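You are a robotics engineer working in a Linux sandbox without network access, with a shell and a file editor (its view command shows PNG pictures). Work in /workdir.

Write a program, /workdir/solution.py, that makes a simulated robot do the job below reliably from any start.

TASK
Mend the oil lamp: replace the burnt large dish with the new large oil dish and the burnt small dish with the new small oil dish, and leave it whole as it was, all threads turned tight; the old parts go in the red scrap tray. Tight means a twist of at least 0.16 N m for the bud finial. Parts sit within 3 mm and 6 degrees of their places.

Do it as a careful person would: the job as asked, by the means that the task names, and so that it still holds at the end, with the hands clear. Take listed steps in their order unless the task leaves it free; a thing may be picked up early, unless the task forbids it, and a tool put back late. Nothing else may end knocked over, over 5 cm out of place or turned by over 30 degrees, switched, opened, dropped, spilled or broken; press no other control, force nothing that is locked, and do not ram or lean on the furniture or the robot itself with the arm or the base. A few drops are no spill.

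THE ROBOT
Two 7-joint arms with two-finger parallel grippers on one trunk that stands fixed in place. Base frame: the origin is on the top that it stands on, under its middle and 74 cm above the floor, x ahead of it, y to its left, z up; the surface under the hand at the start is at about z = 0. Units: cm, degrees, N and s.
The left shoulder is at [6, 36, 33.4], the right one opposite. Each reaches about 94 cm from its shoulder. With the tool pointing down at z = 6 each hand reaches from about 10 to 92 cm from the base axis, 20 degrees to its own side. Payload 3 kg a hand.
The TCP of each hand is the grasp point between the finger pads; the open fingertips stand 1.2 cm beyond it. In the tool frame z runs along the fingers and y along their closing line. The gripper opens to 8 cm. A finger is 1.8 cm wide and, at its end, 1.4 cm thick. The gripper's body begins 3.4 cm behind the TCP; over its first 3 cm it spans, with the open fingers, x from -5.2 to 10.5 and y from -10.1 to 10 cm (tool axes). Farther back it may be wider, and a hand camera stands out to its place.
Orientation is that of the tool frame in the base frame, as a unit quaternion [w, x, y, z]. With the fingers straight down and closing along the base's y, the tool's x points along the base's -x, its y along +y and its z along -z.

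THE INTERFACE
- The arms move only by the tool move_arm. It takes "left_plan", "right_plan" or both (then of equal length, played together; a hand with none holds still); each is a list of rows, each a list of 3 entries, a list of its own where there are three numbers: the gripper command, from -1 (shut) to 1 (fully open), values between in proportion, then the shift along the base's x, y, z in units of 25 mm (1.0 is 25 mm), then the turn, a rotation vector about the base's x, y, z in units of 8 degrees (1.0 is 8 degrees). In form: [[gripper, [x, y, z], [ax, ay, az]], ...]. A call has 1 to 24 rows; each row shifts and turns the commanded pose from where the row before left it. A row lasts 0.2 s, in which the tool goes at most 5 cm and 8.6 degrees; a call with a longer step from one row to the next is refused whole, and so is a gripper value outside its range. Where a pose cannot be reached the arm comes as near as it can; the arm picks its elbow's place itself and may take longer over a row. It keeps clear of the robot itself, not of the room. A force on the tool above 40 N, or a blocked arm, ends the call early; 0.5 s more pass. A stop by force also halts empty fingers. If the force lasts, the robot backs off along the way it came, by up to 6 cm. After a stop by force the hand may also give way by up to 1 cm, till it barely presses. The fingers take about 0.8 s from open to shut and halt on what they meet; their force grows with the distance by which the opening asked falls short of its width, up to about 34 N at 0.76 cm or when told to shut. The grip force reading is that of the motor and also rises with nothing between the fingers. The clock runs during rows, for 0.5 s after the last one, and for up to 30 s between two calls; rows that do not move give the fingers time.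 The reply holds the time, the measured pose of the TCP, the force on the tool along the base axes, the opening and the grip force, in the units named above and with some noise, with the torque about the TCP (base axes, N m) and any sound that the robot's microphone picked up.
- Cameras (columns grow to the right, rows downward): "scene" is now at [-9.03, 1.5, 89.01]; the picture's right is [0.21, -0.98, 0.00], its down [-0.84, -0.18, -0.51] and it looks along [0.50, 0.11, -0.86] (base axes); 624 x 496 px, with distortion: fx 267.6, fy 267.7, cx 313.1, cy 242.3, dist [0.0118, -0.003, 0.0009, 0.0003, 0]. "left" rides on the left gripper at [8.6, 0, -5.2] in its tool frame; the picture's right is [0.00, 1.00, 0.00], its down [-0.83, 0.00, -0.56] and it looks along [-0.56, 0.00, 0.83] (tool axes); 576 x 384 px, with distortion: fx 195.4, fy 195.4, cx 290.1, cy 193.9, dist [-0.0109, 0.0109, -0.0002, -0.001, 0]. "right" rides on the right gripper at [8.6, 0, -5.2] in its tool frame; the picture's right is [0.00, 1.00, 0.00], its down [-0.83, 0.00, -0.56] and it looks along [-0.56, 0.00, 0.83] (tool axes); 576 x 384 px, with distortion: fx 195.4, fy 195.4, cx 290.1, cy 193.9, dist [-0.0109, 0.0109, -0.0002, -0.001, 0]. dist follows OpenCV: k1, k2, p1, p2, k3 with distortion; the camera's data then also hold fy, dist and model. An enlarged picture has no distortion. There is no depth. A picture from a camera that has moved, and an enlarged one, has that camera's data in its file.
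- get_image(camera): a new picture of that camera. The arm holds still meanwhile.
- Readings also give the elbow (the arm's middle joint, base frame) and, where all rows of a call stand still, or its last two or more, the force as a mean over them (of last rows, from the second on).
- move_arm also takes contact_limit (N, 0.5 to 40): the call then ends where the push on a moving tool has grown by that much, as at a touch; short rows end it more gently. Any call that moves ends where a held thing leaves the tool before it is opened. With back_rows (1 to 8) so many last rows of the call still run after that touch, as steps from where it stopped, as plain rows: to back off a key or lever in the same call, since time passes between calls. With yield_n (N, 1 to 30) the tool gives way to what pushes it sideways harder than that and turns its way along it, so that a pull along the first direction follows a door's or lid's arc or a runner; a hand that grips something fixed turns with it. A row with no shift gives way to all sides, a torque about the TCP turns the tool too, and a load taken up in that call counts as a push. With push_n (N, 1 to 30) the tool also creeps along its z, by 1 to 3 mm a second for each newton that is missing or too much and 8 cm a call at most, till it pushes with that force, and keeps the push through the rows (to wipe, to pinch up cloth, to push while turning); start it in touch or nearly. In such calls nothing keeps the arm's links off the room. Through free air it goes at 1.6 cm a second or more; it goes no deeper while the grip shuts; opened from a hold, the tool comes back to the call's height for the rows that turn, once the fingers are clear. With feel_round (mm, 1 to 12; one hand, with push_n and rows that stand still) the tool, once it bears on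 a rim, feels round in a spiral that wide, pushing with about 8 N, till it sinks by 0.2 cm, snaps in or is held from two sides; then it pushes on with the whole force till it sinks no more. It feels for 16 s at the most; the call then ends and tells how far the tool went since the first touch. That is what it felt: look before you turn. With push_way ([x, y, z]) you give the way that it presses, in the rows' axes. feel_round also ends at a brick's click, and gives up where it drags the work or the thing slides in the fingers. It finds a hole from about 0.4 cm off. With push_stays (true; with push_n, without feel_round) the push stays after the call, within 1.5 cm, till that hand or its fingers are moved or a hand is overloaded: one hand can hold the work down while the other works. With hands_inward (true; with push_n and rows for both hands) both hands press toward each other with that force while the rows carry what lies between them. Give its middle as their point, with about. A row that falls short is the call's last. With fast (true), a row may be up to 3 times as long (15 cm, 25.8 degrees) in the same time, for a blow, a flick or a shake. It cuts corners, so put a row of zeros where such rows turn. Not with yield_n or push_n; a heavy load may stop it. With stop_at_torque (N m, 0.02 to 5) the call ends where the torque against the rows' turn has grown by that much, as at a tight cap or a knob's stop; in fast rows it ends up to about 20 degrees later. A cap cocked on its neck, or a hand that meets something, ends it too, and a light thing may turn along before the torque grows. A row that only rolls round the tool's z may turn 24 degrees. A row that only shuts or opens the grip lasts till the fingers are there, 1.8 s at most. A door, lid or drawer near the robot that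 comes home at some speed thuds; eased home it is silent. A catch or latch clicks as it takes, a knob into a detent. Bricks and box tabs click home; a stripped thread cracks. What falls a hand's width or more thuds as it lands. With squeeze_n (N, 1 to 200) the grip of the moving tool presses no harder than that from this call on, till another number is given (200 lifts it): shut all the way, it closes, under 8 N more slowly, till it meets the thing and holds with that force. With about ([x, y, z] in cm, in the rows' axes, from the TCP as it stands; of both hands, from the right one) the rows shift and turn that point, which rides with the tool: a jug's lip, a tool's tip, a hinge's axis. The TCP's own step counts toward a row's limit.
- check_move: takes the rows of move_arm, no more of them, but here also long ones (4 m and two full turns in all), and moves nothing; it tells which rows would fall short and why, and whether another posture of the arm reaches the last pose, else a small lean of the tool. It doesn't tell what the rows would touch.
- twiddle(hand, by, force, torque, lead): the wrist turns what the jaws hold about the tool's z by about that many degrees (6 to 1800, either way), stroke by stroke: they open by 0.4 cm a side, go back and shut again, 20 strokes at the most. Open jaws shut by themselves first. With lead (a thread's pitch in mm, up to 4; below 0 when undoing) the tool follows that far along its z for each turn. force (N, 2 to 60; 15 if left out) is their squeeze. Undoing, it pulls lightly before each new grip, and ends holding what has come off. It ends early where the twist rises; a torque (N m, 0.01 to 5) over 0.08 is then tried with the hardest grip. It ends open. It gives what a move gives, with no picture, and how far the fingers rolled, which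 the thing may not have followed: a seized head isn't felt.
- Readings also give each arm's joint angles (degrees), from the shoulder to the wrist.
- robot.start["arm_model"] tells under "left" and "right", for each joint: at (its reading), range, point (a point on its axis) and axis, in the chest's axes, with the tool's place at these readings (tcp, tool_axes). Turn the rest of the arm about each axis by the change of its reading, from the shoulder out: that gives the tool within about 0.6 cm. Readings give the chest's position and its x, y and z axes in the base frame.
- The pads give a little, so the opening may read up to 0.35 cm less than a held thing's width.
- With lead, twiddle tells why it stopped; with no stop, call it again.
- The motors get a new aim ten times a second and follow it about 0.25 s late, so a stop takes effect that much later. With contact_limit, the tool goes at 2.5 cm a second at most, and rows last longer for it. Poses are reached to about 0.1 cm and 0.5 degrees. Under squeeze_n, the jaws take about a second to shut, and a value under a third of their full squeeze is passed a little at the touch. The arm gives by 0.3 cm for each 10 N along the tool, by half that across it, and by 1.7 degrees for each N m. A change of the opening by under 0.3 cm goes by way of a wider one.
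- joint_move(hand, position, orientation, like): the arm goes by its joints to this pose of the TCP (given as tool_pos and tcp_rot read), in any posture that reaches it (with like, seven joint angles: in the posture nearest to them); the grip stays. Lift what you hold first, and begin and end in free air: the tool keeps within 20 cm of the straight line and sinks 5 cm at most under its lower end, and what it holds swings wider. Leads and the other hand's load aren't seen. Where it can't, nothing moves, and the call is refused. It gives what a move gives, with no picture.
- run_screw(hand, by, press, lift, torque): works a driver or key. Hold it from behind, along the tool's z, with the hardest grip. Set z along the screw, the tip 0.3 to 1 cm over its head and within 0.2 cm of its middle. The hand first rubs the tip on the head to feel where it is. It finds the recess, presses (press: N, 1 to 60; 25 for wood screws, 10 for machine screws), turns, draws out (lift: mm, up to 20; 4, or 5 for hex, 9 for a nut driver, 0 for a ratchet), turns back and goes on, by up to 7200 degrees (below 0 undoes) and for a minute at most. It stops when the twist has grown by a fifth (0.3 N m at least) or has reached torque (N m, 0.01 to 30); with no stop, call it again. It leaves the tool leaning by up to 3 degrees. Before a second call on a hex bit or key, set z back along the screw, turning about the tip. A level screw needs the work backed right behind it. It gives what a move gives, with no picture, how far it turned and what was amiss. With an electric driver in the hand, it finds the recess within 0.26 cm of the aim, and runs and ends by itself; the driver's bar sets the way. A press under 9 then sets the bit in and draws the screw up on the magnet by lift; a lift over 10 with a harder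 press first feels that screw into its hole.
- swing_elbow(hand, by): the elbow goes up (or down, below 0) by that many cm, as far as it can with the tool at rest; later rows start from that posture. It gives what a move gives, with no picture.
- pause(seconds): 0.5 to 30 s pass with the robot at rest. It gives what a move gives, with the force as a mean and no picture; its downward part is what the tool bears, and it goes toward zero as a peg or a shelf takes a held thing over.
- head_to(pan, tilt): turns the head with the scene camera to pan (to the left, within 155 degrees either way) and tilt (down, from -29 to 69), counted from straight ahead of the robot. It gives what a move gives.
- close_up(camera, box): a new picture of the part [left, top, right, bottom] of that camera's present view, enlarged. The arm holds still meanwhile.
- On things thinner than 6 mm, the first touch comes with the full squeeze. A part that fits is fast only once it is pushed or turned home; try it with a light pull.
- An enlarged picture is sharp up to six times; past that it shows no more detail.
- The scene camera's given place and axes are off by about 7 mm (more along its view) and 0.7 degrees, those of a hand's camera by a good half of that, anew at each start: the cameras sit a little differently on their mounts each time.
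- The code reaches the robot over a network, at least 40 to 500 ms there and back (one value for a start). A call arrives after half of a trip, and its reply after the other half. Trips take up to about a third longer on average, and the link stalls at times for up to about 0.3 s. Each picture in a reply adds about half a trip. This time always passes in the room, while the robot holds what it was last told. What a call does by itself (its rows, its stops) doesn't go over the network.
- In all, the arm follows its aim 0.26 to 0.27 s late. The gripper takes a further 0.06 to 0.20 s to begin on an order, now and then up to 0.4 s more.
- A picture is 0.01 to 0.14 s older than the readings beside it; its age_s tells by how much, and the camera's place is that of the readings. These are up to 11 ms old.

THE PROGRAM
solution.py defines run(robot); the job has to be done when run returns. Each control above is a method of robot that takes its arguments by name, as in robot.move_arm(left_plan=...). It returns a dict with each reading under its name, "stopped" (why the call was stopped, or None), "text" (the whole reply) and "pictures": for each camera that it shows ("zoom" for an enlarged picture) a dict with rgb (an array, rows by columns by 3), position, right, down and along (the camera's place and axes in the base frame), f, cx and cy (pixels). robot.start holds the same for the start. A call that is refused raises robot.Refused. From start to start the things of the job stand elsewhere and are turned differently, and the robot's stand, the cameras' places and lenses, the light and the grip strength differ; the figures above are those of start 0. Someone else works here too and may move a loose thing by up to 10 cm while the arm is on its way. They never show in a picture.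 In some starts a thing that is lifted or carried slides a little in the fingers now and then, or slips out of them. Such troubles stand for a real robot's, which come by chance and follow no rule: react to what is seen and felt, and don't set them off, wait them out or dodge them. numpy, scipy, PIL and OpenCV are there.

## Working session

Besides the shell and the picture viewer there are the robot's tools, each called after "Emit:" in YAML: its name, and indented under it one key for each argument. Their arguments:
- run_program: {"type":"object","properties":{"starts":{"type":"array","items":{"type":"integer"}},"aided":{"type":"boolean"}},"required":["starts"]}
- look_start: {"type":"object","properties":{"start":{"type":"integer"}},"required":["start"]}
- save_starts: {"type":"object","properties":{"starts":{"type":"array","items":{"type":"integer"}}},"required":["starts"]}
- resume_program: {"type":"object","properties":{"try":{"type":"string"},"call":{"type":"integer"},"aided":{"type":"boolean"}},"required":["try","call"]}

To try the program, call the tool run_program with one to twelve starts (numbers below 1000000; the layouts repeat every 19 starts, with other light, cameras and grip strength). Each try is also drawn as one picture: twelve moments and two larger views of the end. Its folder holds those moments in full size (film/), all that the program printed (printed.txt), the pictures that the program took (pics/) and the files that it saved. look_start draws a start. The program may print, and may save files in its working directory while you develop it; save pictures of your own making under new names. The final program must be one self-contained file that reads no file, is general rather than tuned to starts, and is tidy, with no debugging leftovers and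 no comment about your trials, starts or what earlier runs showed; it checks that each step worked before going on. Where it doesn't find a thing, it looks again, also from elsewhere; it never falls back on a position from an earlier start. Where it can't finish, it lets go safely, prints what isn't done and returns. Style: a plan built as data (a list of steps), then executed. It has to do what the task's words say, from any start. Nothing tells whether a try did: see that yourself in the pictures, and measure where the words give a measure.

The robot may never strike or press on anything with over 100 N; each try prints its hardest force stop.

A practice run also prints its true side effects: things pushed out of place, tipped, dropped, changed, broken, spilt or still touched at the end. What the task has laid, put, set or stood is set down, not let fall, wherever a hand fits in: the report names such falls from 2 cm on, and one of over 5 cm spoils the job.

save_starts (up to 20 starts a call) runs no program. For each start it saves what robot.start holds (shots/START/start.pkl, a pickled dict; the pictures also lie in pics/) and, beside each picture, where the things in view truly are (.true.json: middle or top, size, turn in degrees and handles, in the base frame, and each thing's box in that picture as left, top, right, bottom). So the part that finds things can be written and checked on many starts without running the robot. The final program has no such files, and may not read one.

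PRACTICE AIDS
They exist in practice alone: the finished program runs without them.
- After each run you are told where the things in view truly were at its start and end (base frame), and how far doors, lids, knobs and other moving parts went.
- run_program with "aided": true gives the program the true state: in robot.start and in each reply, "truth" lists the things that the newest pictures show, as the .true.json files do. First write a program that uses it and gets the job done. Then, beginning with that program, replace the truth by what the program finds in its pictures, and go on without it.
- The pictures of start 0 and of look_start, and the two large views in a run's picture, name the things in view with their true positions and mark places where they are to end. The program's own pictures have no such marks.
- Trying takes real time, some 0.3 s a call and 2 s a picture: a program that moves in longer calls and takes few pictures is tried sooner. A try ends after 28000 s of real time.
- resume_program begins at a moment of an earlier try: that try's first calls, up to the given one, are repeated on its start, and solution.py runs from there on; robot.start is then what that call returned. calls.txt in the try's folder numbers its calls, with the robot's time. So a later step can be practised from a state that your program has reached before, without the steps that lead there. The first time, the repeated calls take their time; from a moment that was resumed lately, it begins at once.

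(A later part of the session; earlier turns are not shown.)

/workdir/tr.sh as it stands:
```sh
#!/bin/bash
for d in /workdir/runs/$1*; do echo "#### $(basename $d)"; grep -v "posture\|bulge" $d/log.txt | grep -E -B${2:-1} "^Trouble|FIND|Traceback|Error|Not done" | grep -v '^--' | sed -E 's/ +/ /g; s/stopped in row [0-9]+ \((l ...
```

```bash
cd /workdir && grep -h "REACH" runs/049*/log.txt | cut -c1-220 | head; grep -c "REACH" runs/049*/log.txt | tr '\n' ' '; echo; grep -H " sup 0\.[0-6]" runs/049*/log.txt | cut -c9-140 | head -30; cat dev/p4_eye.py
```

```text
runs/049_start1024/log.txt:0 runs/049_start1025/log.txt:0 runs/049_start1026/log.txt:0 runs/049_start1027/log.txt:0 runs/049_start1028/log.txt:0 runs/049_start1029/log.txt:0 runs/049_start1030/log.txt:0 runs/049_start1031/log.txt:0 runs/049_start1035/log.txt:0 runs/049_start1041/log.txt:0 runs/049_start1042/log.txt:0 runs/049_start1054/log.txt:0 
_start1024/log.txt:   v53 finial lamp sup 0.59 0.59 at [ 28.74 -18.89  11.16] lean 0.0 yaw 0
_start1029/log.txt:   v53 finial lamp sup 0.62 0.62 at [ 39.43 -23.83  11.16] lean 0.0 yaw 0
_start1030/log.txt:   v56 finial lamp sup 0.68 0.68 at [ 32.51 -17.32  11.12] lean 0.0 yaw 0
_start1031/log.txt:   v35 stem table sup 0.12 0.12 at [54.78 19.03  0.  ] lean 0.0 yaw 72


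BORNE_OUT, PLAIN_TO_SEE = 0.55, 0.7     # shares of an outline that the pictures must show


class Eye:
    """The camera on one hand."""

    def __init__(self, robot, arm):
        self.robot, self.arm = robot, arm
        self.lens = Picture(robot.start["pictures"][arm.name])
        self.mount = inverse(arm.pose) @ self.lens.pose
        self.error = np.eye(4)
        self.calibrated = False

    def view(self, reply, name):
        view = View(reply["pictures"][name], self.arm.pose, self.arm.width)
        view.pose = view.pose @ self.error
        dump(self, reply, name, view)  # DEV
        return view

    def wide(self):
        return self.view(self.robot.get_image(camera=self.arm.name), self.arm.name)

    def close(self, points):
        """An enlarged view that just holds the points."""
        size = self.lens.size
        pixels = self.lens.project(points, self.arm.pose @ self.mount @ self.error).clip(0, size)
        low, high = pixels.min(0), pixels.max(0)
        half = np.clip(((high - low) / size).max() * 1.05, 1 / 6, 1) * size / 2
        middle = np.clip((low + high) / 2, half, size - half)
        box = np.rint([*(middle - half), *(middle + half)]).astype(int).tolist()
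        return self.view(self.robot.close_up(camera=self.arm.name, box=box), "zoom")

    def off_centre(self, tool, point):
        """How far a point would be, with the tool in a pose, from the middle of the view above the fingers."""
        return length(unit(carry(inverse(tool @ self.mount), point[None])[0]) - unit(np.array([0, -0.25, 1])))

    def align(self):
        """Learn from the finger pads where the camera really sits; return whether they were made out."""
        view = self.wide()
        pads = locate_pads(view)
        seen = support([view], [pads], None) > PLAIN_TO_SEE
        if seen:
            self.error = self.error @ inverse(view.pose) @ view.tool @ inverse(pads.pose) @ view.pose
        print('   pads', self.arm.name, self.error[:3, 3], round(support([view], [pads], None), 2))  # DEV
        return seen

    def measure_standing(self, parts, scene):
        """Measure a stack of upright parts, looking farther round if need be; return the view, or None."""
        poses = [part.pose for part in parts]
        for reaches in ([1.2 if parts[0].measured else 3.2], [12.0, 1.2]):
            for within in reaches:
                view = self.close(np.vstack([hull for part in parts for hull in part.hulls(0.8 * within)]))
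                locate_standing([view], parts, scene, within)
                report(view, parts, scene)  # DEV
            if support([view], parts, scene) > BORNE_OUT:
                for part in parts:
                    part.measured = True
                return view
            for part, pose in zip(parts, poses):
                part.pose, part.measured = pose, False
        return None

    def measure_loose(self, part, scene):
        view = self.close(np.vstack(part.hulls(1.0)))
        fit([view], [part], scene, [Freedom([part], (0.1, 0.1, 0.02, 1, 1, 2), shift(part.middle()))])
        report(view, [part], scene)  # DEV
        return view if support([view], [part], scene) > BORNE_OUT else None

    def measure_load(self, finely=False):
        """See how the load sits in the hand; finely, with a closer look at the end that goes over the rod."""
        arm, part = self.arm, self.arm.load
        for swing in (12, 90):
            part.pose = arm.pose @ arm.hold
            view = self.close(np.vstack(part.hulls(0.6 + swing / 30)))
            locate_held(view, part, swing)
            report(view, [part], [part])  # DEV
            if support([view], [part], [part]) > BORNE_OUT:
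                break
        else:
            raise Trouble(f"cannot make out how the {part.name} sits in the {arm.name} hand")
        if finely:
            views = [view, self.close(carry(part.pose, ring(2.0, 0.5, ROUND)))]
            fit(views, [part], [part], [slack_in_hand(part, arm.pose)], (0.1, 0.06, 0.06))
            report(views[1], [part], [part])  # DEV
        arm.hold = inverse(arm.pose) @ part.pose
```

Emit:
run_program:
  starts: [2000,2001,2002,2003,2004,2005,2006,2007,2008,2009,2010,2011]

```text
start 2000: the program ran to its end; ended at 660 s after 399 calls; force stops 0; side effects: none; picture: runs/050_start2000/film.png
truly, at the start (base frame, cm): oil lamp foot middle [20.6, -15.4, 5.7], turned -61.0 degrees; large oil dish middle [30.4, -33.1, 1.0], turned -91.0 degrees; small oil dish middle [13.7, 2.4, 1.0], turned 108.0 degrees; bud finial middle [20.6, -15.4, 13.5], turned -61.0 degrees; burnt large dish middle [20.3, -15.5, 5.4], turned -61.0 degrees; burnt small dish middle [20.4, -15.5, 11.3], turned -61.0 degrees; leaflet middle [52.4, -30.4, 13.3], turned -88.0 degrees; red scrap tray middle [24.0, -56.0, 1.1], turned -90.0 degrees
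truly, at the end (base frame, cm): oil lamp foot middle [20.6, -15.4, 5.7], turned -61.0 degrees; large oil dish middle [20.3, -15.2, 5.4], turned -133.0 degrees; small oil dish middle [20.7, -15.4, 11.3], turned 83.0 degrees; bud finial middle [20.6, -15.4, 13.5], turned 10.0 degrees; burnt large dish middle [18.9, -56.2, 1.4], turned -159.0 degrees; burnt small dish middle [30.9, -55.4, 1.4], turned 172.0 degrees; scrap top [24.0, -56.0, 0.4], turned -90.0 degrees; red scrap tray middle [24.0, -56.0, 1.1], turned -90.0 degrees; leaflet middle [52.4, -30.4, 13.3], turned -88.0 degrees
0 troubles / The lamp is mended.

start 2001: the program ran to its end; ended at 640 s after 353 calls; force stops 0; side effects: none; picture: runs/050_start2001/film.png
truly, at the start (base frame, cm): oil lamp foot middle [32.3, -22.9, 5.7], turned -100.0 degrees; large oil dish middle [15.1, -9.7, 1.0], turned -59.0 degrees; lamp stem middle [32.3, -22.9, 7.5], turned -100.0 degrees; small oil dish middle [27.8, 8.5, 1.0], turned -84.0 degrees; bud finial middle [32.3, -22.9, 13.5], turned -100.0 degrees; burnt large dish middle [32.0, -22.8, 5.4], turned -100.0 degrees; burnt small dish middle [32.1, -22.8, 11.3], turned -100.0 degrees; scrap top [56.6, -36.8, 0.4], turned -45.0 degrees; leaflet middle [62.3, -0.5, 13.3], turned -47.0 degrees; red scrap tray middle [56.6, -36.8, 1.1], turned -45.0 degrees
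truly, at the end (base frame, cm): oil lamp foot middle [32.3, -22.9, 5.7], turned -100.0 degrees; large oil dish middle [31.9, -22.9, 5.4], turned -100.0 degrees; lamp stem middle [32.2, -22.9, 7.5], turned 172.0 degrees; small oil dish middle [32.1, -23.1, 11.3], turned -29.0 degrees; bud finial middle [32.3, -22.9, 13.5], turned 53.0 degrees; burnt large dish middle [58.4, -31.7, 1.4], turned -126.0 degrees; burnt small dish middle [54.3, -44.5, 1.4], turned -96.0 degrees; scrap top [56.6, -36.8, 0.4], turned -45.0 degrees
0 troubles / The lamp is mended.

start 2002: the program ran to its end; ended at 727 s after 421 calls; force stops 0; side effects: none; picture: runs/050_start2002/film.png
truly, at the start (base frame, cm): oil lamp foot middle [32.6, -19.5, 5.7], turned -155.0 degrees; large oil dish middle [38.2, 25.2, 1.0], turned -81.0 degrees; lamp stem middle [32.6, -19.5, 7.5], turned -155.0 degrees; small oil dish middle [20.4, 17.1, 1.0], turned 127.0 degrees; bud finial middle [32.6, -19.5, 13.5], turned -155.0 degrees; burnt large dish middle [32.5, -19.2, 5.4], turned -155.0 degrees; burnt small dish middle [32.5, -19.3, 11.3], turned -155.0 degrees; scrap top [34.0, -46.0, 0.4], turned -90.0 degrees; leaflet middle [56.4, -8.6, 13.3], turned -99.0 degrees; red scrap tray middle [34.0, -46.0, 1.1], turned -90.0 degrees
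truly, at the end (base frame, cm): oil lamp foot middle [32.6, -19.5, 5.7], turned -155.0 degrees; large oil dish middle [32.6, -19.9, 5.4], turned -12.0 degrees; lamp stem middle [32.5, -19.5, 7.5], turned -156.0 degrees; small oil dish middle [32.4, -19.4, 11.3], turned -155.0 degrees; bud finial middle [32.6, -19.5, 13.5], turned -129.0 degrees; burnt large dish middle [39.4, -44.3, 1.4], turned 39.0 degrees; burnt small dish middle [27.6, -49.9, 1.4], turned 128.0 degrees; scrap top [34.0, -46.0, 0.4], turned -90.0 degrees
1 troubles / The lamp is mended.

start 2003: the program ran to its end; ended at 594 s after 357 calls; force stops 0; side effects: none; picture: runs/050_start2003/film.png
truly, at the start (base frame, cm): oil lamp foot middle [28.8, -21.3, 5.7], turned -60.0 degrees; large oil dish middle [13.0, -12.5, 1.0], turned 142.0 degrees; lamp stem middle [28.8, -21.3, 7.5], turned -60.0 degrees; small oil dish middle [27.5, 6.5, 1.0], turned 141.0 degrees; bud finial middle [28.8, -21.3, 13.5], turned -60.0 degrees; burnt large dish middle [28.5, -21.4, 5.4], turned -60.0 degrees; burnt small dish middle [28.6, -21.4, 11.3], turned -60.0 degrees; scrap top [56.6, -36.8, 0.4], turned -45.0 degrees; leaflet middle [59.3, -2.3, 13.3], turned -48.0 degrees; red scrap tray middle [56.6, -36.8, 1.1], turned -45.0 degrees
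truly, at the end (base frame, cm): oil lamp foot middle [28.8, -21.3, 5.7], turned -60.0 degrees; large oil dish middle [28.9, -21.1, 5.4], turned 156.0 degrees; lamp stem middle [28.8, -21.3, 7.5], turned -68.0 degrees; small oil dish middle [29.0, -21.4, 11.3], turned 84.0 degrees; bud finial middle [28.8, -21.3, 13.5], turned -28.0 degrees; burnt large dish middle [58.5, -31.4, 1.4], turned -144.0 degrees; burnt small dish middle [51.7, -41.5, 1.4], turned -55.0 degrees; scrap top [56.6, -36.8, 0.4], turned -45.0 degrees; red scrap tray middle [56.6, -36.8, 1.1], turned -45.0 degrees
0 troubles / The lamp is mended.

start 2004: the program ran to its end; ended at 624 s after 366 calls; force stops 0; side effects: none; picture: runs/050_start2004/film.png
truly, at the start (base frame, cm): oil lamp foot middle [35.2, -21.1, 5.7], turned -84.0 degrees; large oil dish middle [51.3, 13.2, 1.0], turned 160.0 degrees; lamp stem middle [35.2, -21.1, 7.5], turned -84.0 degrees; small oil dish middle [42.0, 28.9, 1.0], turned -147.0 degrees; bud finial middle [35.2, -21.1, 13.5], turned -84.0 degrees; burnt large dish middle [34.9, -21.1, 5.4], turned -84.0 degrees; burnt small dish middle [35.0, -21.1, 11.3], turned -84.0 degrees; scrap top [34.0, -46.0, 0.4], turned -90.0 degrees; red scrap tray middle [34.0, -46.0, 1.1], turned -90.0 degrees; leaflet middle [61.4, -26.2, 13.3], turned -85.0 degrees
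truly, at the end (base frame, cm): oil lamp foot middle [35.2, -21.1, 5.7], turned -84.0 degrees; large oil dish middle [35.0, -20.8, 5.4], turned -157.0 degrees; lamp stem middle [35.2, -21.0, 7.5], turned -78.0 degrees; small oil dish middle [35.0, -20.8, 11.3], turned -157.0 degrees; bud finial middle [35.2, -21.1, 13.5], turned 6.0 degrees; burnt large dish middle [39.5, -43.7, 1.4], turned 126.0 degrees; burnt small dish middle [27.0, -50.1, 1.4], turned -99.0 degrees; scrap top [34.0, -46.0, 0.4], turned -90.0 degrees
0 troubles / The lamp is mended.

start 2005: the program ran to its end; ended at 684 s after 356 calls; force stops 0; side effects: none; picture: runs/050_start2005/film.png
truly, at the start (base frame, cm): oil lamp foot middle [19.3, -10.0, 5.7], turned -85.0 degrees; large oil dish middle [18.4, 11.6, 1.0], turned -69.0 degrees; small oil dish middle [29.6, 35.1, 1.0], turned -119.0 degrees; bud finial middle [19.3, -10.0, 13.5], turned -85.0 degrees; burnt large dish middle [19.0, -10.0, 5.4], turned -85.0 degrees; burnt small dish middle [19.0, -10.0, 11.3], turned -85.0 degrees; scrap top [34.0, -36.0, 0.4], turned -90.0 degrees; leaflet middle [61.6, 0.6, 13.3], turned -73.0 degrees; red scrap tray middle [34.0, -36.0, 1.1], turned -90.0 degrees
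truly, at the end (base frame, cm): oil lamp foot middle [19.3, -10.1, 5.7], turned -84.0 degrees; large oil dish middle [19.2, -10.4, 5.4], turned -13.0 degrees; small oil dish middle [19.3, -10.4, 11.3], turned -13.0 degrees; bud finial middle [19.3, -10.1, 13.5], turned -56.0 degrees; burnt large dish middle [38.9, -36.3, 1.4], turned -39.0 degrees; burnt small dish middle [27.1, -39.9, 1.4], turned -39.0 degrees; scrap top [34.0, -36.0, 0.4], turned -90.0 degrees; red scrap tray middle [34.0, -36.0, 1.1], turned -90.0 degrees
0 troubles / The lamp is mended.

start 2006: the program ran to its end; ended at 534 s after 328 calls; force stops 0; side effects: none; picture: runs/050_start2006/film.png
truly, at the start (base frame, cm): oil lamp foot middle [46.7, -17.5, 5.7], turned -119.0 degrees; large oil dish middle [51.2, 8.9, 1.0], turned 109.0 degrees; lamp stem middle [46.7, -17.5, 7.5], turned -119.0 degrees; small oil dish middle [36.2, 30.0, 1.0], turned -91.0 degrees; bud finial middle [46.7, -17.5, 13.5], turned -119.0 degrees; burnt large dish middle [46.4, -17.4, 5.4], turned -119.0 degrees; burnt small dish middle [46.5, -17.4, 11.3], turned -119.0 degrees; scrap top [39.0, -51.0, 0.4], turned -90.0 degrees; red scrap tray middle [39.0, -51.0, 1.1], turned -90.0 degrees; leaflet middle [69.6, -29.7, 13.3], turned -96.0 degrees
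truly, at the end (base frame, cm): oil lamp foot middle [46.7, -17.5, 5.7], turned -119.0 degrees; large oil dish middle [47.1, -17.5, 5.4], turned 98.0 degrees; lamp stem middle [46.8, -17.5, 7.5], turned -123.0 degrees; small oil dish middle [46.5, -17.7, 11.3], turned -47.0 degrees; bud finial middle [46.7, -17.5, 13.5], turned 5.0 degrees; burnt large dish middle [44.1, -52.4, 1.4], turned -141.0 degrees; burnt small dish middle [31.9, -46.6, 1.4], turned -111.0 degrees; scrap top [39.0, -51.0, 0.4], turned -90.0 degrees; red scrap tray middle [39.0, -51.0, 1.1], turned -90.0 degrees
0 troubles / The lamp is mended.

start 2007: the program ran to its end; ended at 635 s after 383 calls; force stops 0; side effects: none; picture: runs/050_start2007/film.png
truly, at the start (base frame, cm): oil lamp foot middle [50.9, 13.3, 5.7], turned -100.0 degrees; large oil dish middle [19.9, 10.4, 1.0], turned 17.0 degrees; lamp stem middle [50.9, 13.3, 7.5], turned -100.0 degrees; small oil dish middle [34.8, 42.4, 1.0], turned -32.0 degrees; bud finial middle [50.9, 13.3, 13.5], turned -100.0 degrees; burnt large dish middle [50.6, 13.4, 5.4], turned -100.0 degrees; burnt small dish middle [50.7, 13.3, 11.3], turned -100.0 degrees; scrap top [39.0, -21.0, 0.4], turned -90.0 degrees; leaflet middle [69.7, 9.4, 13.3], turned -91.0 degrees
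truly, at the end (base frame, cm): oil lamp foot middle [50.9, 13.3, 5.7], turned -100.0 degrees; large oil dish middle [50.7, 13.0, 5.4], turned -29.0 degrees; lamp stem middle [50.9, 13.3, 7.5], turned -45.0 degrees; small oil dish middle [50.8, 13.6, 11.3], turned -173.0 degrees; bud finial middle [50.9, 13.3, 13.5], turned 134.0 degrees; burnt large dish middle [33.7, -20.9, 1.4], turned -108.0 degrees; burnt small dish middle [45.8, -17.4, 1.4], turned -157.0 degrees; scrap top [39.0, -20.9, 0.4], turned -90.0 degrees
1 troubles / The lamp is mended.

start 2008: the program ran to its end; ended at 697 s after 410 calls; force stops 0; side effects: none; picture: runs/050_start2008/film.png
truly, at the start (base frame, cm): oil lamp foot middle [39.7, -9.9, 5.7], turned -14.0 degrees; large oil dish middle [20.0, -15.9, 1.0], turned -46.0 degrees; lamp stem middle [39.7, -9.9, 7.5], turned -14.0 degrees; small oil dish middle [16.7, 12.2, 1.0], turned -98.0 degrees; bud finial middle [39.7, -9.9, 13.5], turned -14.0 degrees; burnt large dish middle [39.6, -10.2, 5.4], turned -14.0 degrees; burnt small dish middle [39.7, -10.1, 11.3], turned -14.0 degrees; scrap top [56.6, -36.8, 0.4], turned -45.0 degrees; leaflet middle [55.9, 4.9, 13.3], turned -46.0 degrees; red scrap tray middle [56.6, -36.8, 1.1], turned -45.0 degrees
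truly, at the end (base frame, cm): oil lamp foot middle [39.7, -9.8, 5.7], turned -14.0 degrees; large oil dish middle [40.0, -9.6, 5.4], turned 130.0 degrees; lamp stem middle [39.7, -9.8, 7.5], turned 14.0 degrees; small oil dish middle [39.6, -9.9, 11.3], turned -86.0 degrees; bud finial middle [39.7, -9.8, 13.5], turned 39.0 degrees; burnt large dish middle [60.0, -33.4, 1.4], turned -42.0 degrees; burnt small dish middle [49.3, -39.4, 1.4], turned 2.0 degrees; scrap top [56.6, -36.8, 0.4], turned -45.0 degrees; leaflet middle [55.9, 4.9, 13.3], turned -46.0 degrees
0 troubles / The lamp is mended.

start 2009: the program ran to its end; ended at 565 s after 350 calls; force stops 0; side effects: none; picture: runs/050_start2009/film.png
truly, at the start (base frame, cm): oil lamp foot middle [39.9, -32.4, 5.7], turned -81.0 degrees; large oil dish middle [24.6, -14.8, 1.0], turned 174.0 degrees; lamp stem middle [39.9, -32.4, 7.5], turned -81.0 degrees; small oil dish middle [17.2, 6.6, 1.0], turned 40.0 degrees; bud finial middle [39.9, -32.4, 13.5], turned -81.0 degrees; burnt large dish middle [39.6, -32.4, 5.4], turned -81.0 degrees; burnt small dish middle [39.7, -32.4, 11.3], turned -81.0 degrees; scrap top [34.0, -56.0, 0.4], turned -90.0 degrees; leaflet middle [58.6, -31.5, 13.3], turned -89.0 degrees; red scrap tray middle [34.0, -56.0, 1.1], turned -90.0 degrees
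truly, at the end (base frame, cm): oil lamp foot middle [39.9, -32.4, 5.7], turned -81.0 degrees; large oil dish middle [39.8, -32.2, 5.4], turned -153.0 degrees; lamp stem middle [39.9, -32.5, 7.5], turned -86.0 degrees; small oil dish middle [40.1, -32.4, 11.3], turned 135.0 degrees; bud finial middle [39.9, -32.4, 13.5], turned 13.0 degrees; burnt large dish middle [38.9, -55.8, 1.4], turned -84.0 degrees; burnt small dish middle [27.3, -56.2, 1.4], turned -39.0 degrees; scrap top [34.0, -56.0, 0.4], turned -90.0 degrees; red scrap tray middle [34.0, -56.0, 1.1], turned -90.0 degrees
0 troubles / The lamp is mended.

start 2010: the program ran to its end; ended at 625 s after 394 calls; force stops 0; side effects: none; picture: runs/050_start2010/film.png
truly, at the start (base frame, cm): oil lamp foot middle [25.4, -27.2, 5.7], turned -52.0 degrees; large oil dish middle [19.8, -4.4, 1.0], turned 29.0 degrees; small oil dish middle [37.5, 22.9, 1.0], turned -161.0 degrees; bud finial middle [25.4, -27.2, 13.5], turned -52.0 degrees; burnt large dish middle [25.1, -27.4, 5.4], turned -52.0 degrees; burnt small dish middle [25.2, -27.4, 11.3], turned -52.0 degrees; scrap top [34.0, -56.0, 0.4], turned -90.0 degrees; leaflet middle [55.6, -22.7, 13.3], turned -95.0 degrees; red scrap tray middle [34.0, -56.0, 1.1], turned -90.0 degrees
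truly, at the end (base frame, cm): oil lamp foot middle [25.4, -27.2, 5.7], turned -52.0 degrees; large oil dish middle [25.4, -27.5, 5.4], turned 20.0 degrees; small oil dish middle [25.2, -27.3, 11.3], turned -52.0 degrees; bud finial middle [25.4, -27.2, 13.5], turned 73.0 degrees; burnt large dish middle [39.1, -55.7, 1.4], turned -144.0 degrees; burnt small dish middle [27.1, -60.0, 1.4], turned -69.0 degrees; scrap top [34.0, -56.0, 0.4], turned -90.0 degrees; red scrap tray middle [34.0, -56.0, 1.1], turned -90.0 degrees
0 troubles / The lamp is mended.

start 2011: the program ran to its end; ended at 1013 s after 644 calls; force stops 0; side effects: none; picture: runs/050_start2011/film.png
truly, at the start (base frame, cm): oil lamp foot middle [21.3, -31.3, 5.7], turned -107.0 degrees; large oil dish middle [16.1, -10.5, 1.0], turned -29.0 degrees; lamp stem middle [21.3, -31.3, 7.5], turned -107.0 degrees; small oil dish middle [17.2, 8.2, 1.0], turned -49.0 degrees; bud finial middle [21.3, -31.3, 13.5], turned -107.0 degrees; burnt large dish middle [21.0, -31.2, 5.4], turned -107.0 degrees; burnt small dish middle [21.1, -31.2, 11.3], turned -107.0 degrees; leaflet middle [57.5, -33.6, 13.3], turned -89.0 degrees
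truly, at the end (base frame, cm): oil lamp foot middle [21.3, -31.3, 5.7], turned -107.0 degrees; large oil dish middle [21.1, -31.6, 5.4], turned -35.0 degrees; lamp stem middle [21.3, -31.2, 7.5], turned 153.0 degrees; small oil dish middle [21.1, -31.4, 11.3], turned -35.0 degrees; bud finial middle [21.3, -31.3, 13.5], turned -113.0 degrees; burnt large dish middle [18.5, -56.4, 1.4], turned -141.0 degrees; burnt small dish middle [31.0, -55.6, 1.4], turned -171.0 degrees; red scrap tray middle [24.0, -56.0, 1.1], turned -90.0 degrees
0 troubles / The lamp is mended.
```

```bash
cd /workdir && ./tr.sh 050 3; grep -H REACH runs/050*/log.txt | cut -c1-230
```

```text
#### 050_start2000
#### 050_start2001
#### 050_start2002
 lower 5.90 F [-0.8 0. -0.4] w 0.32 : the force on the tool changed 
 STOP left 368.6  the force on the tool changed by as much as was asked
 lower 5.84 F [ 0.3 -0.3 -1.9] w 0.34 : the force on the tool changed 
Trouble: the new large dish does not go all the way down
#### 050_start2003
#### 050_start2004
#### 050_start2005
#### 050_start2006
#### 050_start2007
 v21 burnt large dish lamp sup 0.84 0.79 at [50.96 13.35 4.4 ] lean 0.0 yaw 26
 at grip F [0.6 0.8 0.1] w 1.28 
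 STOP right 262.0  the held thing left the tool
Trouble: the burnt large dish slipped out of the right hand
 lead 0.62 [53. 9.4] last [51.03 13.25 11.09]
 FIND v22 burnt large dish n 1513 sup 0.81 [50.97 13.29 5.2 ] at [50.97 13.29 4.2 ] lean 0.4 yaw 23
#### 050_start2008
#### 050_start2009
#### 050_start2010
#### 050_start2011
```

Emit:
run_program:
  starts: [2012,2013,2014,2015,2016,2017,2018,2019,2023,2029,2030,2033]

```text
start 2012: the program ran to its end; ended at 861 s after 484 calls; force stops 0; side effects: none; picture: runs/051_start2012/film.png
truly, at the start (base frame, cm): oil lamp foot middle [28.7, -18.9, 5.7], turned -109.0 degrees; large oil dish middle [16.8, -2.5, 1.0], turned -173.0 degrees; lamp stem middle [28.7, -18.9, 7.5], turned -109.0 degrees; small oil dish middle [29.7, 19.8, 1.0], turned 165.0 degrees; bud finial middle [28.7, -18.9, 13.5], turned -109.0 degrees; burnt large dish middle [28.4, -18.8, 5.4], turned -109.0 degrees; burnt small dish middle [28.5, -18.8, 11.3], turned -109.0 degrees; scrap top [29.0, -51.0, 0.4], turned -90.0 degrees; leaflet middle [56.3, -19.6, 13.3], turned -99.0 degrees; red scrap tray middle [29.0, -51.0, 1.1], turned -90.0 degrees
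truly, at the end (base frame, cm): oil lamp foot middle [28.6, -18.8, 5.7], turned -108.0 degrees; large oil dish middle [28.4, -18.7, 5.4], turned -111.0 degrees; small oil dish middle [28.7, -18.5, 11.3], turned 179.0 degrees; bud finial middle [28.6, -18.8, 13.5], turned 112.0 degrees; burnt large dish middle [24.2, -51.0, 1.4], turned 144.0 degrees; burnt small dish middle [35.8, -51.0, 1.4], turned -33.0 degrees; red scrap tray middle [29.0, -51.0, 1.1], turned -90.0 degrees
1 troubles / The lamp is mended.

start 2013: the program ran to its end; ended at 591 s after 371 calls; force stops 0; side effects: none; picture: runs/051_start2013/film.png
truly, at the start (base frame, cm): oil lamp foot middle [28.3, -27.5, 5.7], turned -111.0 degrees; large oil dish middle [19.9, -5.9, 1.0], turned 27.0 degrees; lamp stem middle [28.3, -27.5, 7.5], turned -111.0 degrees; small oil dish middle [18.2, 10.5, 1.0], turned -144.0 degrees; bud finial middle [28.3, -27.5, 13.5], turned -111.0 degrees; burnt large dish middle [28.0, -27.4, 5.4], turned -111.0 degrees; burnt small dish middle [28.0, -27.4, 11.3], turned -111.0 degrees; scrap top [29.0, -56.0, 0.4], turned -90.0 degrees; leaflet middle [54.9, -20.1, 13.3], turned -95.0 degrees; red scrap tray middle [29.0, -56.0, 1.1], turned -90.0 degrees
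truly, at the end (base frame, cm): oil lamp foot middle [28.3, -27.4, 5.7], turned -111.0 degrees; large oil dish middle [28.4, -27.8, 5.4], turned 32.0 degrees; small oil dish middle [28.2, -27.6, 11.3], turned -39.0 degrees; bud finial middle [28.3, -27.4, 13.5], turned 8.0 degrees; burnt large dish middle [34.7, -56.0, 1.4], turned 143.0 degrees; burnt small dish middle [22.3, -59.9, 1.4], turned -156.0 degrees; scrap top [29.0, -56.0, 0.4], turned -90.0 degrees; red scrap tray middle [29.0, -56.0, 1.1], turned -90.0 degrees
0 troubles / The lamp is mended.

start 2014: the program ran to its end; ended at 734 s after 402 calls; force stops 0; side effects: none; picture: runs/051_start2014/film.png
truly, at the start (base frame, cm): oil lamp foot middle [18.1, 2.9, 5.7], turned -102.0 degrees; large oil dish middle [21.8, 53.3, 1.0], turned -80.0 degrees; small oil dish middle [35.7, 25.2, 1.0], turned -61.0 degrees; bud finial middle [18.1, 2.9, 13.5], turned -102.0 degrees; burnt large dish middle [17.7, 3.0, 5.4], turned -102.0 degrees; burnt small dish middle [17.8, 3.0, 11.3], turned -102.0 degrees; scrap top [29.0, -21.0, 0.4], turned -90.0 degrees; leaflet middle [58.1, 15.4, 13.3], turned -87.0 degrees
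truly, at the end (base frame, cm): oil lamp foot middle [18.1, 2.9, 5.7], turned -102.0 degrees; large oil dish middle [18.0, 3.3, 5.4], turned -174.0 degrees; small oil dish middle [18.0, 2.7, 11.3], turned -30.0 degrees; bud finial middle [18.1, 2.9, 13.5], turned 109.0 degrees; burnt large dish middle [33.5, -20.5, 1.4], turned -141.0 degrees; burnt small dish middle [21.5, -20.8, 1.4], turned -96.0 degrees; scrap top [29.0, -21.0, 0.4], turned -90.0 degrees; red scrap tray middle [29.0, -21.0, 1.1], turned -90.0 degrees
0 troubles / The lamp is mended.

start 2015: the program ran to its end; ended at 706 s after 407 calls; force stops 0; side effects: none; picture: runs/051_start2015/film.png
truly, at the start (base frame, cm): oil lamp foot middle [37.8, -13.3, 5.7], turned -52.0 degrees; large oil dish middle [22.0, 3.3, 1.0], turned 88.0 degrees; lamp stem middle [37.8, -13.3, 7.5], turned -52.0 degrees; small oil dish middle [7.0, 20.0, 1.0], turned 108.0 degrees; bud finial middle [37.8, -13.3, 13.5], turned -52.0 degrees; burnt large dish middle [37.6, -13.5, 5.4], turned -52.0 degrees; burnt small dish middle [37.6, -13.4, 11.3], turned -52.0 degrees; scrap top [56.6, -36.8, 0.4], turned -45.0 degrees; red scrap tray middle [56.6, -36.8, 1.1], turned -45.0 degrees; leaflet middle [63.0, -0.1, 13.3], turned -42.0 degrees
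truly, at the end (base frame, cm): oil lamp foot middle [37.8, -13.3, 5.7], turned -52.0 degrees; large oil dish middle [38.2, -13.3, 5.4], turned 93.0 degrees; lamp stem middle [37.8, -13.3, 7.5], turned -52.0 degrees; small oil dish middle [38.1, -13.3, 11.3], turned 92.0 degrees; bud finial middle [37.8, -13.3, 13.5], turned 6.0 degrees; burnt large dish middle [59.8, -32.9, 1.4], turned -144.0 degrees; burnt small dish middle [48.7, -39.1, 1.4], turned -8.0 degrees; scrap top [56.6, -36.8, 0.4], turned -45.0 degrees
0 troubles / The lamp is mended.

start 2016: the program ran to its end; ended at 594 s after 364 calls; force stops 0; side effects: none; picture: runs/051_start2016/film.png
truly, at the start (base frame, cm): oil lamp foot middle [40.6, -15.1, 5.7], turned -34.0 degrees; large oil dish middle [13.6, -16.1, 1.0], turned -161.0 degrees; lamp stem middle [40.6, -15.1, 7.5], turned -34.0 degrees; small oil dish middle [27.9, 9.1, 1.0], turned 124.0 degrees; bud finial middle [40.6, -15.1, 13.5], turned -34.0 degrees; burnt large dish middle [40.4, -15.4, 5.4], turned -34.0 degrees; burnt small dish middle [40.5, -15.3, 11.3], turned -34.0 degrees; scrap top [56.6, -36.8, 0.4], turned -45.0 degrees; leaflet middle [62.6, 3.4, 13.3], turned -45.0 degrees; red scrap tray middle [56.6, -36.8, 1.1], turned -45.0 degrees
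truly, at the end (base frame, cm): oil lamp foot middle [40.6, -15.1, 5.7], turned -34.0 degrees; large oil dish middle [40.6, -14.8, 5.4], turned -178.0 degrees; lamp stem middle [40.6, -15.1, 7.5], turned -94.0 degrees; small oil dish middle [40.8, -15.0, 11.3], turned 110.0 degrees; bud finial middle [40.6, -15.1, 13.5], turned 176.0 degrees; burnt large dish middle [60.2, -33.1, 1.4], turned -98.0 degrees; burnt small dish middle [52.0, -40.2, 1.4], turned 6.0 degrees; scrap top [56.6, -36.8, 0.4], turned -45.0 degrees
0 troubles / The lamp is mended.

start 2017: the program did not end by itself; ended at 217 s after 132 calls; force stops 0; side effects: ol stem is still touched; picture: runs/051_start2017/film.png
truly, at the start (base frame, cm): oil lamp foot middle [39.5, -23.8, 5.7], turned -65.0 degrees; large oil dish middle [20.5, -11.4, 1.0], turned 178.0 degrees; lamp stem middle [39.5, -23.8, 7.5], turned -65.0 degrees; small oil dish middle [49.4, 8.7, 1.0], turned -157.0 degrees; bud finial middle [39.5, -23.8, 13.5], turned -65.0 degrees; burnt large dish middle [39.2, -23.9, 5.4], turned -65.0 degrees; burnt small dish middle [39.3, -23.9, 11.3], turned -65.0 degrees; scrap top [39.0, -51.0, 0.4], turned -90.0 degrees; leaflet middle [70.9, -27.1, 13.3], turned -91.0 degrees; red scrap tray middle [39.0, -51.0, 1.1], turned -90.0 degrees
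truly, at the end (base frame, cm): oil lamp foot middle [39.5, -23.8, 5.7], turned -65.0 degrees; large oil dish middle [20.5, -11.4, 1.0], turned 178.0 degrees; lamp stem middle [39.4, -23.9, 16.2], turned -66.0 degrees; small oil dish middle [49.4, 8.7, 1.0], turned -157.0 degrees; bud finial middle [63.0, 21.0, 2.9], turned 19.0 degrees; burnt large dish middle [39.2, -24.0, 5.4], turned -65.0 degrees; burnt small dish middle [31.9, -47.5, 1.4], turned -54.0 degrees; scrap top [39.0, -51.0, 0.4], turned -90.0 degrees; red scrap tray middle [39.0, -51.0, 1.1], turned -90.0 degrees; leaflet middle [70.9, -27.1, 13.3], turned -91.0 degrees

start 2018: the program ran to its end; ended at 621 s after 398 calls; force stops 0; side effects: none; picture: runs/051_start2018/film.png
truly, at the start (base frame, cm): oil lamp foot middle [32.6, -17.4, 5.7], turned -85.0 degrees; large oil dish middle [17.0, 0.7, 1.0], turned -45.0 degrees; lamp stem middle [32.6, -17.4, 7.5], turned -85.0 degrees; small oil dish middle [9.1, 19.4, 1.0], turned -156.0 degrees; bud finial middle [32.6, -17.4, 13.5], turned -85.0 degrees; burnt large dish middle [32.3, -17.4, 5.4], turned -85.0 degrees; burnt small dish middle [32.4, -17.4, 11.3], turned -85.0 degrees; scrap top [56.6, -36.8, 0.4], turned -45.0 degrees; leaflet middle [64.5, 0.2, 13.3], turned -44.0 degrees; red scrap tray middle [56.6, -36.8, 1.1], turned -45.0 degrees
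truly, at the end (base frame, cm): oil lamp foot middle [32.6, -17.3, 5.7], turned -85.0 degrees; large oil dish middle [32.4, -17.7, 5.4], turned -13.0 degrees; lamp stem middle [32.6, -17.4, 7.5], turned -87.0 degrees; small oil dish middle [32.4, -17.2, 11.3], turned -157.0 degrees; bud finial middle [32.6, -17.3, 13.5], turned -25.0 degrees; burnt large dish middle [61.5, -34.9, 1.4], turned -39.0 degrees; burnt small dish middle [48.9, -39.0, 1.4], turned -84.0 degrees; scrap top [56.6, -36.8, 0.4], turned -45.0 degrees
0 troubles / The lamp is mended.

start 2019: the program ran to its end; ended at 647 s after 385 calls; force stops 0; side effects: none; picture: runs/051_start2019/film.png
truly, at the start (base frame, cm): oil lamp foot middle [20.6, -15.4, 5.7], turned -61.0 degrees; large oil dish middle [30.4, -33.1, 1.0], turned -91.0 degrees; small oil dish middle [13.7, 2.4, 1.0], turned 108.0 degrees; bud finial middle [20.6, -15.4, 13.5], turned -61.0 degrees; burnt large dish middle [20.3, -15.5, 5.4], turned -61.0 degrees; burnt small dish middle [20.4, -15.5, 11.3], turned -61.0 degrees; leaflet middle [52.4, -30.4, 13.3], turned -88.0 degrees; red scrap tray middle [24.0, -56.0, 1.1], turned -90.0 degrees
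truly, at the end (base frame, cm): oil lamp foot middle [20.6, -15.4, 5.7], turned -61.0 degrees; large oil dish middle [20.3, -15.2, 5.4], turned -133.0 degrees; small oil dish middle [20.7, -15.5, 11.3], turned 84.0 degrees; bud finial middle [20.6, -15.4, 13.5], turned -96.0 degrees; burnt large dish middle [18.6, -56.4, 1.4], turned -159.0 degrees; burnt small dish middle [30.7, -55.8, 1.4], turned 172.0 degrees; scrap top [24.0, -56.0, 0.4], turned -90.0 degrees; leaflet middle [52.4, -30.4, 13.3], turned -88.0 degrees; red scrap tray middle [24.0, -56.0, 1.1], turned -90.0 degrees
0 troubles / The lamp is mended.

start 2023: the program ran to its end; ended at 736 s after 400 calls; force stops 0; side effects: none; picture: runs/051_start2023/film.png
truly, at the start (base frame, cm): oil lamp foot middle [35.2, -21.1, 5.7], turned -84.0 degrees; large oil dish middle [51.3, 13.2, 1.0], turned 160.0 degrees; lamp stem middle [35.2, -21.1, 7.5], turned -84.0 degrees; small oil dish middle [42.0, 28.9, 1.0], turned -147.0 degrees; bud finial middle [35.2, -21.1, 13.5], turned -84.0 degrees; burnt large dish middle [34.9, -21.1, 5.4], turned -84.0 degrees; burnt small dish middle [35.0, -21.1, 11.3], turned -84.0 degrees; scrap top [34.0, -46.0, 0.4], turned -90.0 degrees; leaflet middle [61.4, -26.2, 13.3], turned -85.0 degrees; red scrap tray middle [34.0, -46.0, 1.1], turned -90.0 degrees
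truly, at the end (base frame, cm): oil lamp foot middle [35.2, -21.0, 5.7], turned -84.0 degrees; large oil dish middle [35.5, -21.3, 5.4], turned 60.0 degrees; lamp stem middle [35.2, -21.1, 7.5], turned -122.0 degrees; small oil dish middle [35.0, -21.1, 11.3], turned -85.0 degrees; bud finial middle [35.2, -21.0, 13.5], turned -70.0 degrees; burnt large dish middle [29.9, -46.0, 1.4], turned -174.0 degrees; burnt small dish middle [41.4, -45.8, 1.4], turned -84.0 degrees; scrap top [34.0, -46.0, 0.4], turned -90.0 degrees
0 troubles / The lamp is mended.

start 2029: the program ran to its end; ended at 752 s after 447 calls; force stops 0; side effects: none; picture: runs/051_start2029/film.png
truly, at the start (base frame, cm): oil lamp foot middle [25.4, -27.2, 5.7], turned -52.0 degrees; large oil dish middle [19.8, -4.4, 1.0], turned 29.0 degrees; lamp stem middle [25.4, -27.2, 7.5], turned -52.0 degrees; small oil dish middle [37.5, 22.9, 1.0], turned -161.0 degrees; bud finial middle [25.4, -27.2, 13.5], turned -52.0 degrees; burnt large dish middle [25.1, -27.4, 5.4], turned -52.0 degrees; burnt small dish middle [25.2, -27.4, 11.3], turned -52.0 degrees; scrap top [34.0, -56.0, 0.4], turned -90.0 degrees; leaflet middle [55.6, -22.7, 13.3], turned -95.0 degrees; red scrap tray middle [34.0, -56.0, 1.1], turned -90.0 degrees
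truly, at the end (base frame, cm): oil lamp foot middle [25.3, -27.2, 5.7], turned -52.0 degrees; large oil dish middle [25.4, -27.5, 5.4], turned 17.0 degrees; lamp stem middle [25.3, -27.2, 7.5], turned -138.0 degrees; small oil dish middle [25.1, -27.4, 11.3], turned -52.0 degrees; bud finial middle [25.3, -27.2, 13.5], turned 72.0 degrees; burnt large dish middle [38.8, -53.7, 1.4], turned -174.0 degrees; burnt small dish middle [27.1, -59.9, 1.4], turned 156.0 degrees; scrap top [34.0, -56.0, 0.4], turned -90.0 degrees; red scrap tray middle [34.0, -56.0, 1.1], turned -90.0 degrees
1 troubles / The lamp is mended.

start 2030: the program ran to its end; ended at 1040 s after 672 calls; force stops 0; side effects: none; picture: runs/051_start2030/film.png
truly, at the start (base frame, cm): oil lamp foot middle [21.3, -31.3, 5.7], turned -107.0 degrees; large oil dish middle [16.1, -10.5, 1.0], turned -29.0 degrees; lamp stem middle [21.3, -31.3, 7.5], turned -107.0 degrees; small oil dish middle [17.2, 8.2, 1.0], turned -49.0 degrees; bud finial middle [21.3, -31.3, 13.5], turned -107.0 degrees; burnt large dish middle [21.0, -31.2, 5.4], turned -107.0 degrees; burnt small dish middle [21.1, -31.2, 11.3], turned -107.0 degrees; leaflet middle [57.5, -33.6, 13.3], turned -89.0 degrees
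truly, at the end (base frame, cm): oil lamp foot middle [21.3, -31.3, 5.7], turned -107.0 degrees; large oil dish middle [21.1, -31.6, 5.4], turned -36.0 degrees; lamp stem middle [21.3, -31.3, 7.5], turned -162.0 degrees; small oil dish middle [21.2, -31.5, 11.3], turned -35.0 degrees; bud finial middle [21.3, -31.3, 13.5], turned -105.0 degrees; burnt large dish middle [18.7, -56.3, 1.4], turned -156.0 degrees; burnt small dish middle [31.0, -55.9, 1.4], turned -170.0 degrees; red scrap tray middle [24.0, -56.0, 1.1], turned -90.0 degrees
2 troubles / The lamp is mended.

start 2033: the program ran to its end; ended at 391 s after 179 calls; force stops 0; side effects: none; picture: runs/051_start2033/film.png
truly, at the start (base frame, cm): oil lamp foot middle [18.1, 2.9, 5.7], turned -102.0 degrees; large oil dish middle [21.8, 53.3, 1.0], turned -80.0 degrees; small oil dish middle [35.7, 25.2, 1.0], turned -61.0 degrees; bud finial middle [18.1, 2.9, 13.5], turned -102.0 degrees; burnt large dish middle [17.7, 3.0, 5.4], turned -102.0 degrees; burnt small dish middle [17.8, 3.0, 11.3], turned -102.0 degrees; scrap top [29.0, -21.0, 0.4], turned -90.0 degrees; leaflet middle [58.1, 15.4, 13.3], turned -87.0 degrees
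truly, at the end (base frame, cm): oil lamp foot middle [18.0, 2.9, 5.7], turned -101.0 degrees; large oil dish middle [21.8, 53.3, 1.0], turned -80.0 degrees; lamp stem middle [18.1, 2.9, 7.9], turned -101.0 degrees; small oil dish middle [35.7, 25.2, 1.0], turned -61.0 degrees; bud finial middle [13.5, 5.4, 7.1], turned 79.0 degrees; burnt large dish middle [17.7, 3.0, 5.6], turned -100.0 degrees; burnt small dish middle [15.9, 4.5, 8.3], turned -119.0 degrees; scrap top [29.0, -21.0, 0.4], turned -90.0 degrees; red scrap tray middle [29.0, -21.0, 1.1], turned -90.0 degrees; leaflet middle [58.1, 15.4, 13.3], turned -87.0 degrees
9 troubles / Not done: stand the finial aside; put the burnt small dish in the tray; stand the stem asi
```

```bash
cd /workdir && tail -n 8 runs/051_start2017/log.txt | cut -c1-200; tail -n 3 runs/051_start2017/calls.txt; cat runs/051_start2017/printed.txt | head; ls -la --time-style=full-iso runs/051_start2017 | tail -8; echo; awk '/== unscrew/,0' runs/051_start2033/log.txt | grep -v "bulge" | sed -E 's/ +/ /g; s/; the commanded.*//' | cut -c1-170 | head -60
```

```text
   lower 0.40 F [-0.6  0.2 -1.4] w 0.29 d): the force on the tool change
   v15 burnt small dish tray sup 0.85 0.85 at [ 32.11 -47.36   0.4 ] lean 0.0 yaw 0
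   in tray burnt small dish -1.0 -1.0 1.0
== stand the stem aside 161.9 188.1
stem left table None 3.0
   v17 stem lamp sup 0.88 0.92 at [ 39.44 -23.85   4.7 ] lean 0.0 yaw 0
   at grip F [-0.3  0.9  0.3] w 4.22 
   v18 stem hand sup 0.94 0.94 at [ 39.49 -23.9   13.35] lean 0.7 yaw 0
130 214.8 s move_arm
131 217.2 s move_arm
132 217.3 s close_up
-rw-r--r--   1 agent agent  664469 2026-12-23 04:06:18.525730816 +0000 v011.pkl
-rw-r--r--   1 agent agent  664469 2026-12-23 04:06:30.406869348 +0000 v012.pkl
-rw-r--r--   1 agent agent  664577 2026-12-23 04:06:37.450048608 +0000 v013.pkl
-rw-r--r--   1 agent agent  664469 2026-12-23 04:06:42.891844533 +0000 v014.pkl
-rw-r--r--   1 agent agent  664469 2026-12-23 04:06:52.126047723 +0000 v015.pkl
-rw-r--r--   1 agent agent  664577 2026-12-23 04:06:53.496561663 +0000 v016.pkl
-rw-r--r--   1 agent agent  664468 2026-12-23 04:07:14.495901090 +0000 v017.pkl
-rw-r--r--   1 agent agent  664468 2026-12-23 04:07:30.690736844 +0000 v018.pkl

== unscrew the finial 24.9 50.9
 posture left 61.5 [27. 72. 36.] [-84. -26. 22. 139. 10. 66. -16.] -> [-60. -25. 0. 140. 0. 65. -7.] None
 v8 finial lamp sup 0.86 0.89 at [18.01 2.9 10.6 ] lean 0.0 yaw 0
 v8 finial lamp sup 0.88 0.88 at [18.02 2.89 10.6 ] lean 0.0 yaw 0
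 undo 0.00 F [0.7 1.1 0. ] w 2.45 
 undo 0.06 F [-0.5 -0.2 0.7] w 2.43 
 undo 0.12 F [ 3.2 2.3 -0.9] w 2.41 
 undo 0.19 F [-0.6 1.5 -3.4] w 2.44 
 undo 0.25 F [ 4.2 1.2 -0.2] w 2.42 
 undo 0.31 F [ 3.4 2.1 -0.7] w 2.41 
 undo 0.38 F [3. 2.1 0.8] w 2.41 
 undo 0.44 F [ 4.2 -0.8 -0.7] w 2.43 
 undo 0.50 F [ 0.6 -1.2 1.1] w 2.43 
 STOP right 157.2 stopped in row 2 (right hand): the force on the tool changed by as much as was asked
 undo 0.56 F [ 3.7 2.7 -0.3] w 2.4 
Trouble: the finial slipped out of the right hand
== stand the finial aside 64.6 172.5
 posture right 172.5 [18. 3. 19.] [ 46. -11. 28. 154. 8. 37. -164.] -> [ 73. -10. 0. 154. -0. 37. -157.] None
 posture right 181.4 [ 53. -25. 32.] [ 35. -12. -21. 133. -5. 58. -33.] -> [ 13. -11. 0. 133. -0. 58. -37.] None
 lead 0.45 [ 5.13 30.02] last [17.94 2.76 18.78]
 posture right 191.1 [30. -9. 32.] [ 20. -37. 27. 153. 18. 62. 26.] -> [ 49. -33. 0. 153. -0. 60. 41.] None
 posture right 196.3 [19. 14. 28.] [ 53. -2. 22. 129. 1. 53. 74.] -> [ 76. -2. 0. 129. -0. 53. 76.] None
 FIND v9 finial n 6491 sup 0.78 [13.98 3.95 12.34] at [16.64 3.08 11.59] lean 75.0 yaw 21
finial right loose None 1.11
 v13 finial loose sup 0.88 0.88 at [16.62 3.18 11.56] lean 75.1 yaw 21
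 at grip F [ 0.5 -0.6 0.3] w 3.59 
Trouble: the right hand did not get hold of the finial
finial left loose None 0.24
 posture right 236.2 [14. 4. 19.] [ 28. 52. 55. 100. -11. 117. -72.] -> [ 74. 34. 0. 101. 8. 116. -100.] None
 posture right 268.6 [16. 5. 20.] [ 28. 50. 54. 98. -12. 118. -69.] -> [ 73. 34. 0. 99. 7. 116. -95.] None
 posture right 270.5 [20. 7. 21.] [ 29. 47. 51. 94. -14. 118. -64.] -> [ 70. 34. 0. 95. 3. 116. -87.] None
 posture right 274.2 [24. 8. 22.] [ 47. 37. 25. 90. -7. 115. -69.] -> [ 67. 34. 0. 90. 1. 115. -79.] None
 posture right 281.4 [ 49. -14. 31.] [ 53. -0. -21. 120. -12. 78. -19.] -> [ 32. -0. 0. 120. -12. 78. -19.] None
 posture right 286.6 [ 43. -28. 35.] [ 40. -34. -24. 145. -16. 69. 11.] -> [ 13. -31. 0. 145. -2. 67. -1.] None
 posture left 293.7 [49. 55. 31.] [-42. -8. 21. 129. -7. 67. 21.] -> [-20. -7. 0. 129. -10. 67. 23.] None
 posture left 299.8 [51. 22. 26.] [ 0. 7. 20. 119. -6. 80. 38.] -> [ 19. 7. 0. 119. -4. 80. 36.] None
 v14 finial loose sup 0.26 0.26 at [16.68 3.08 11.58] lean 75.3 yaw 21
Trouble: the finial is not where it should be
 posture left 309.1 [14. 4. 19.] [ 38. 0. 25. 143. 24. 79. 33.] -> [ 63. -0. 0. 143. 24. 79. 33.] None
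 lead 0.45 [ 3.44 30.43] last [14.03 4.01 12.31]
 posture right 322.6 [ 29. -10. 28.] [ 26. -36. 23. 159. 16. 56. 29.] -> [ 49. -33. 0. 159. -0. 54. 41.] None
 posture right 328.3 [17. 12. 21.] [ 55. 1. 22. 137. 0. 42. 77.] -> [ 77. 1. 0. 137. -0. 41. 77.] None
 FIND v15 finial n 6326 sup 0.56 [18.18 2.76 10.34] at [17.47 3.41 7.6 ] lean 19.5 yaw 32
Trouble: no hand can bring the finial to the table
Trouble: no hand can bring the finial to the table
Trouble: no hand can bring the finial to the table
Trouble: no hand can bring the finial to the table
Trouble: no hand can bring the finial to the table
Trouble: no hand can bring the finial to the table
Not done: stand the finial aside; put the burnt small dish in the tray; stand the stem aside; put the burnt large dish in the tray; fit the new large dish; fit the stem; 
```

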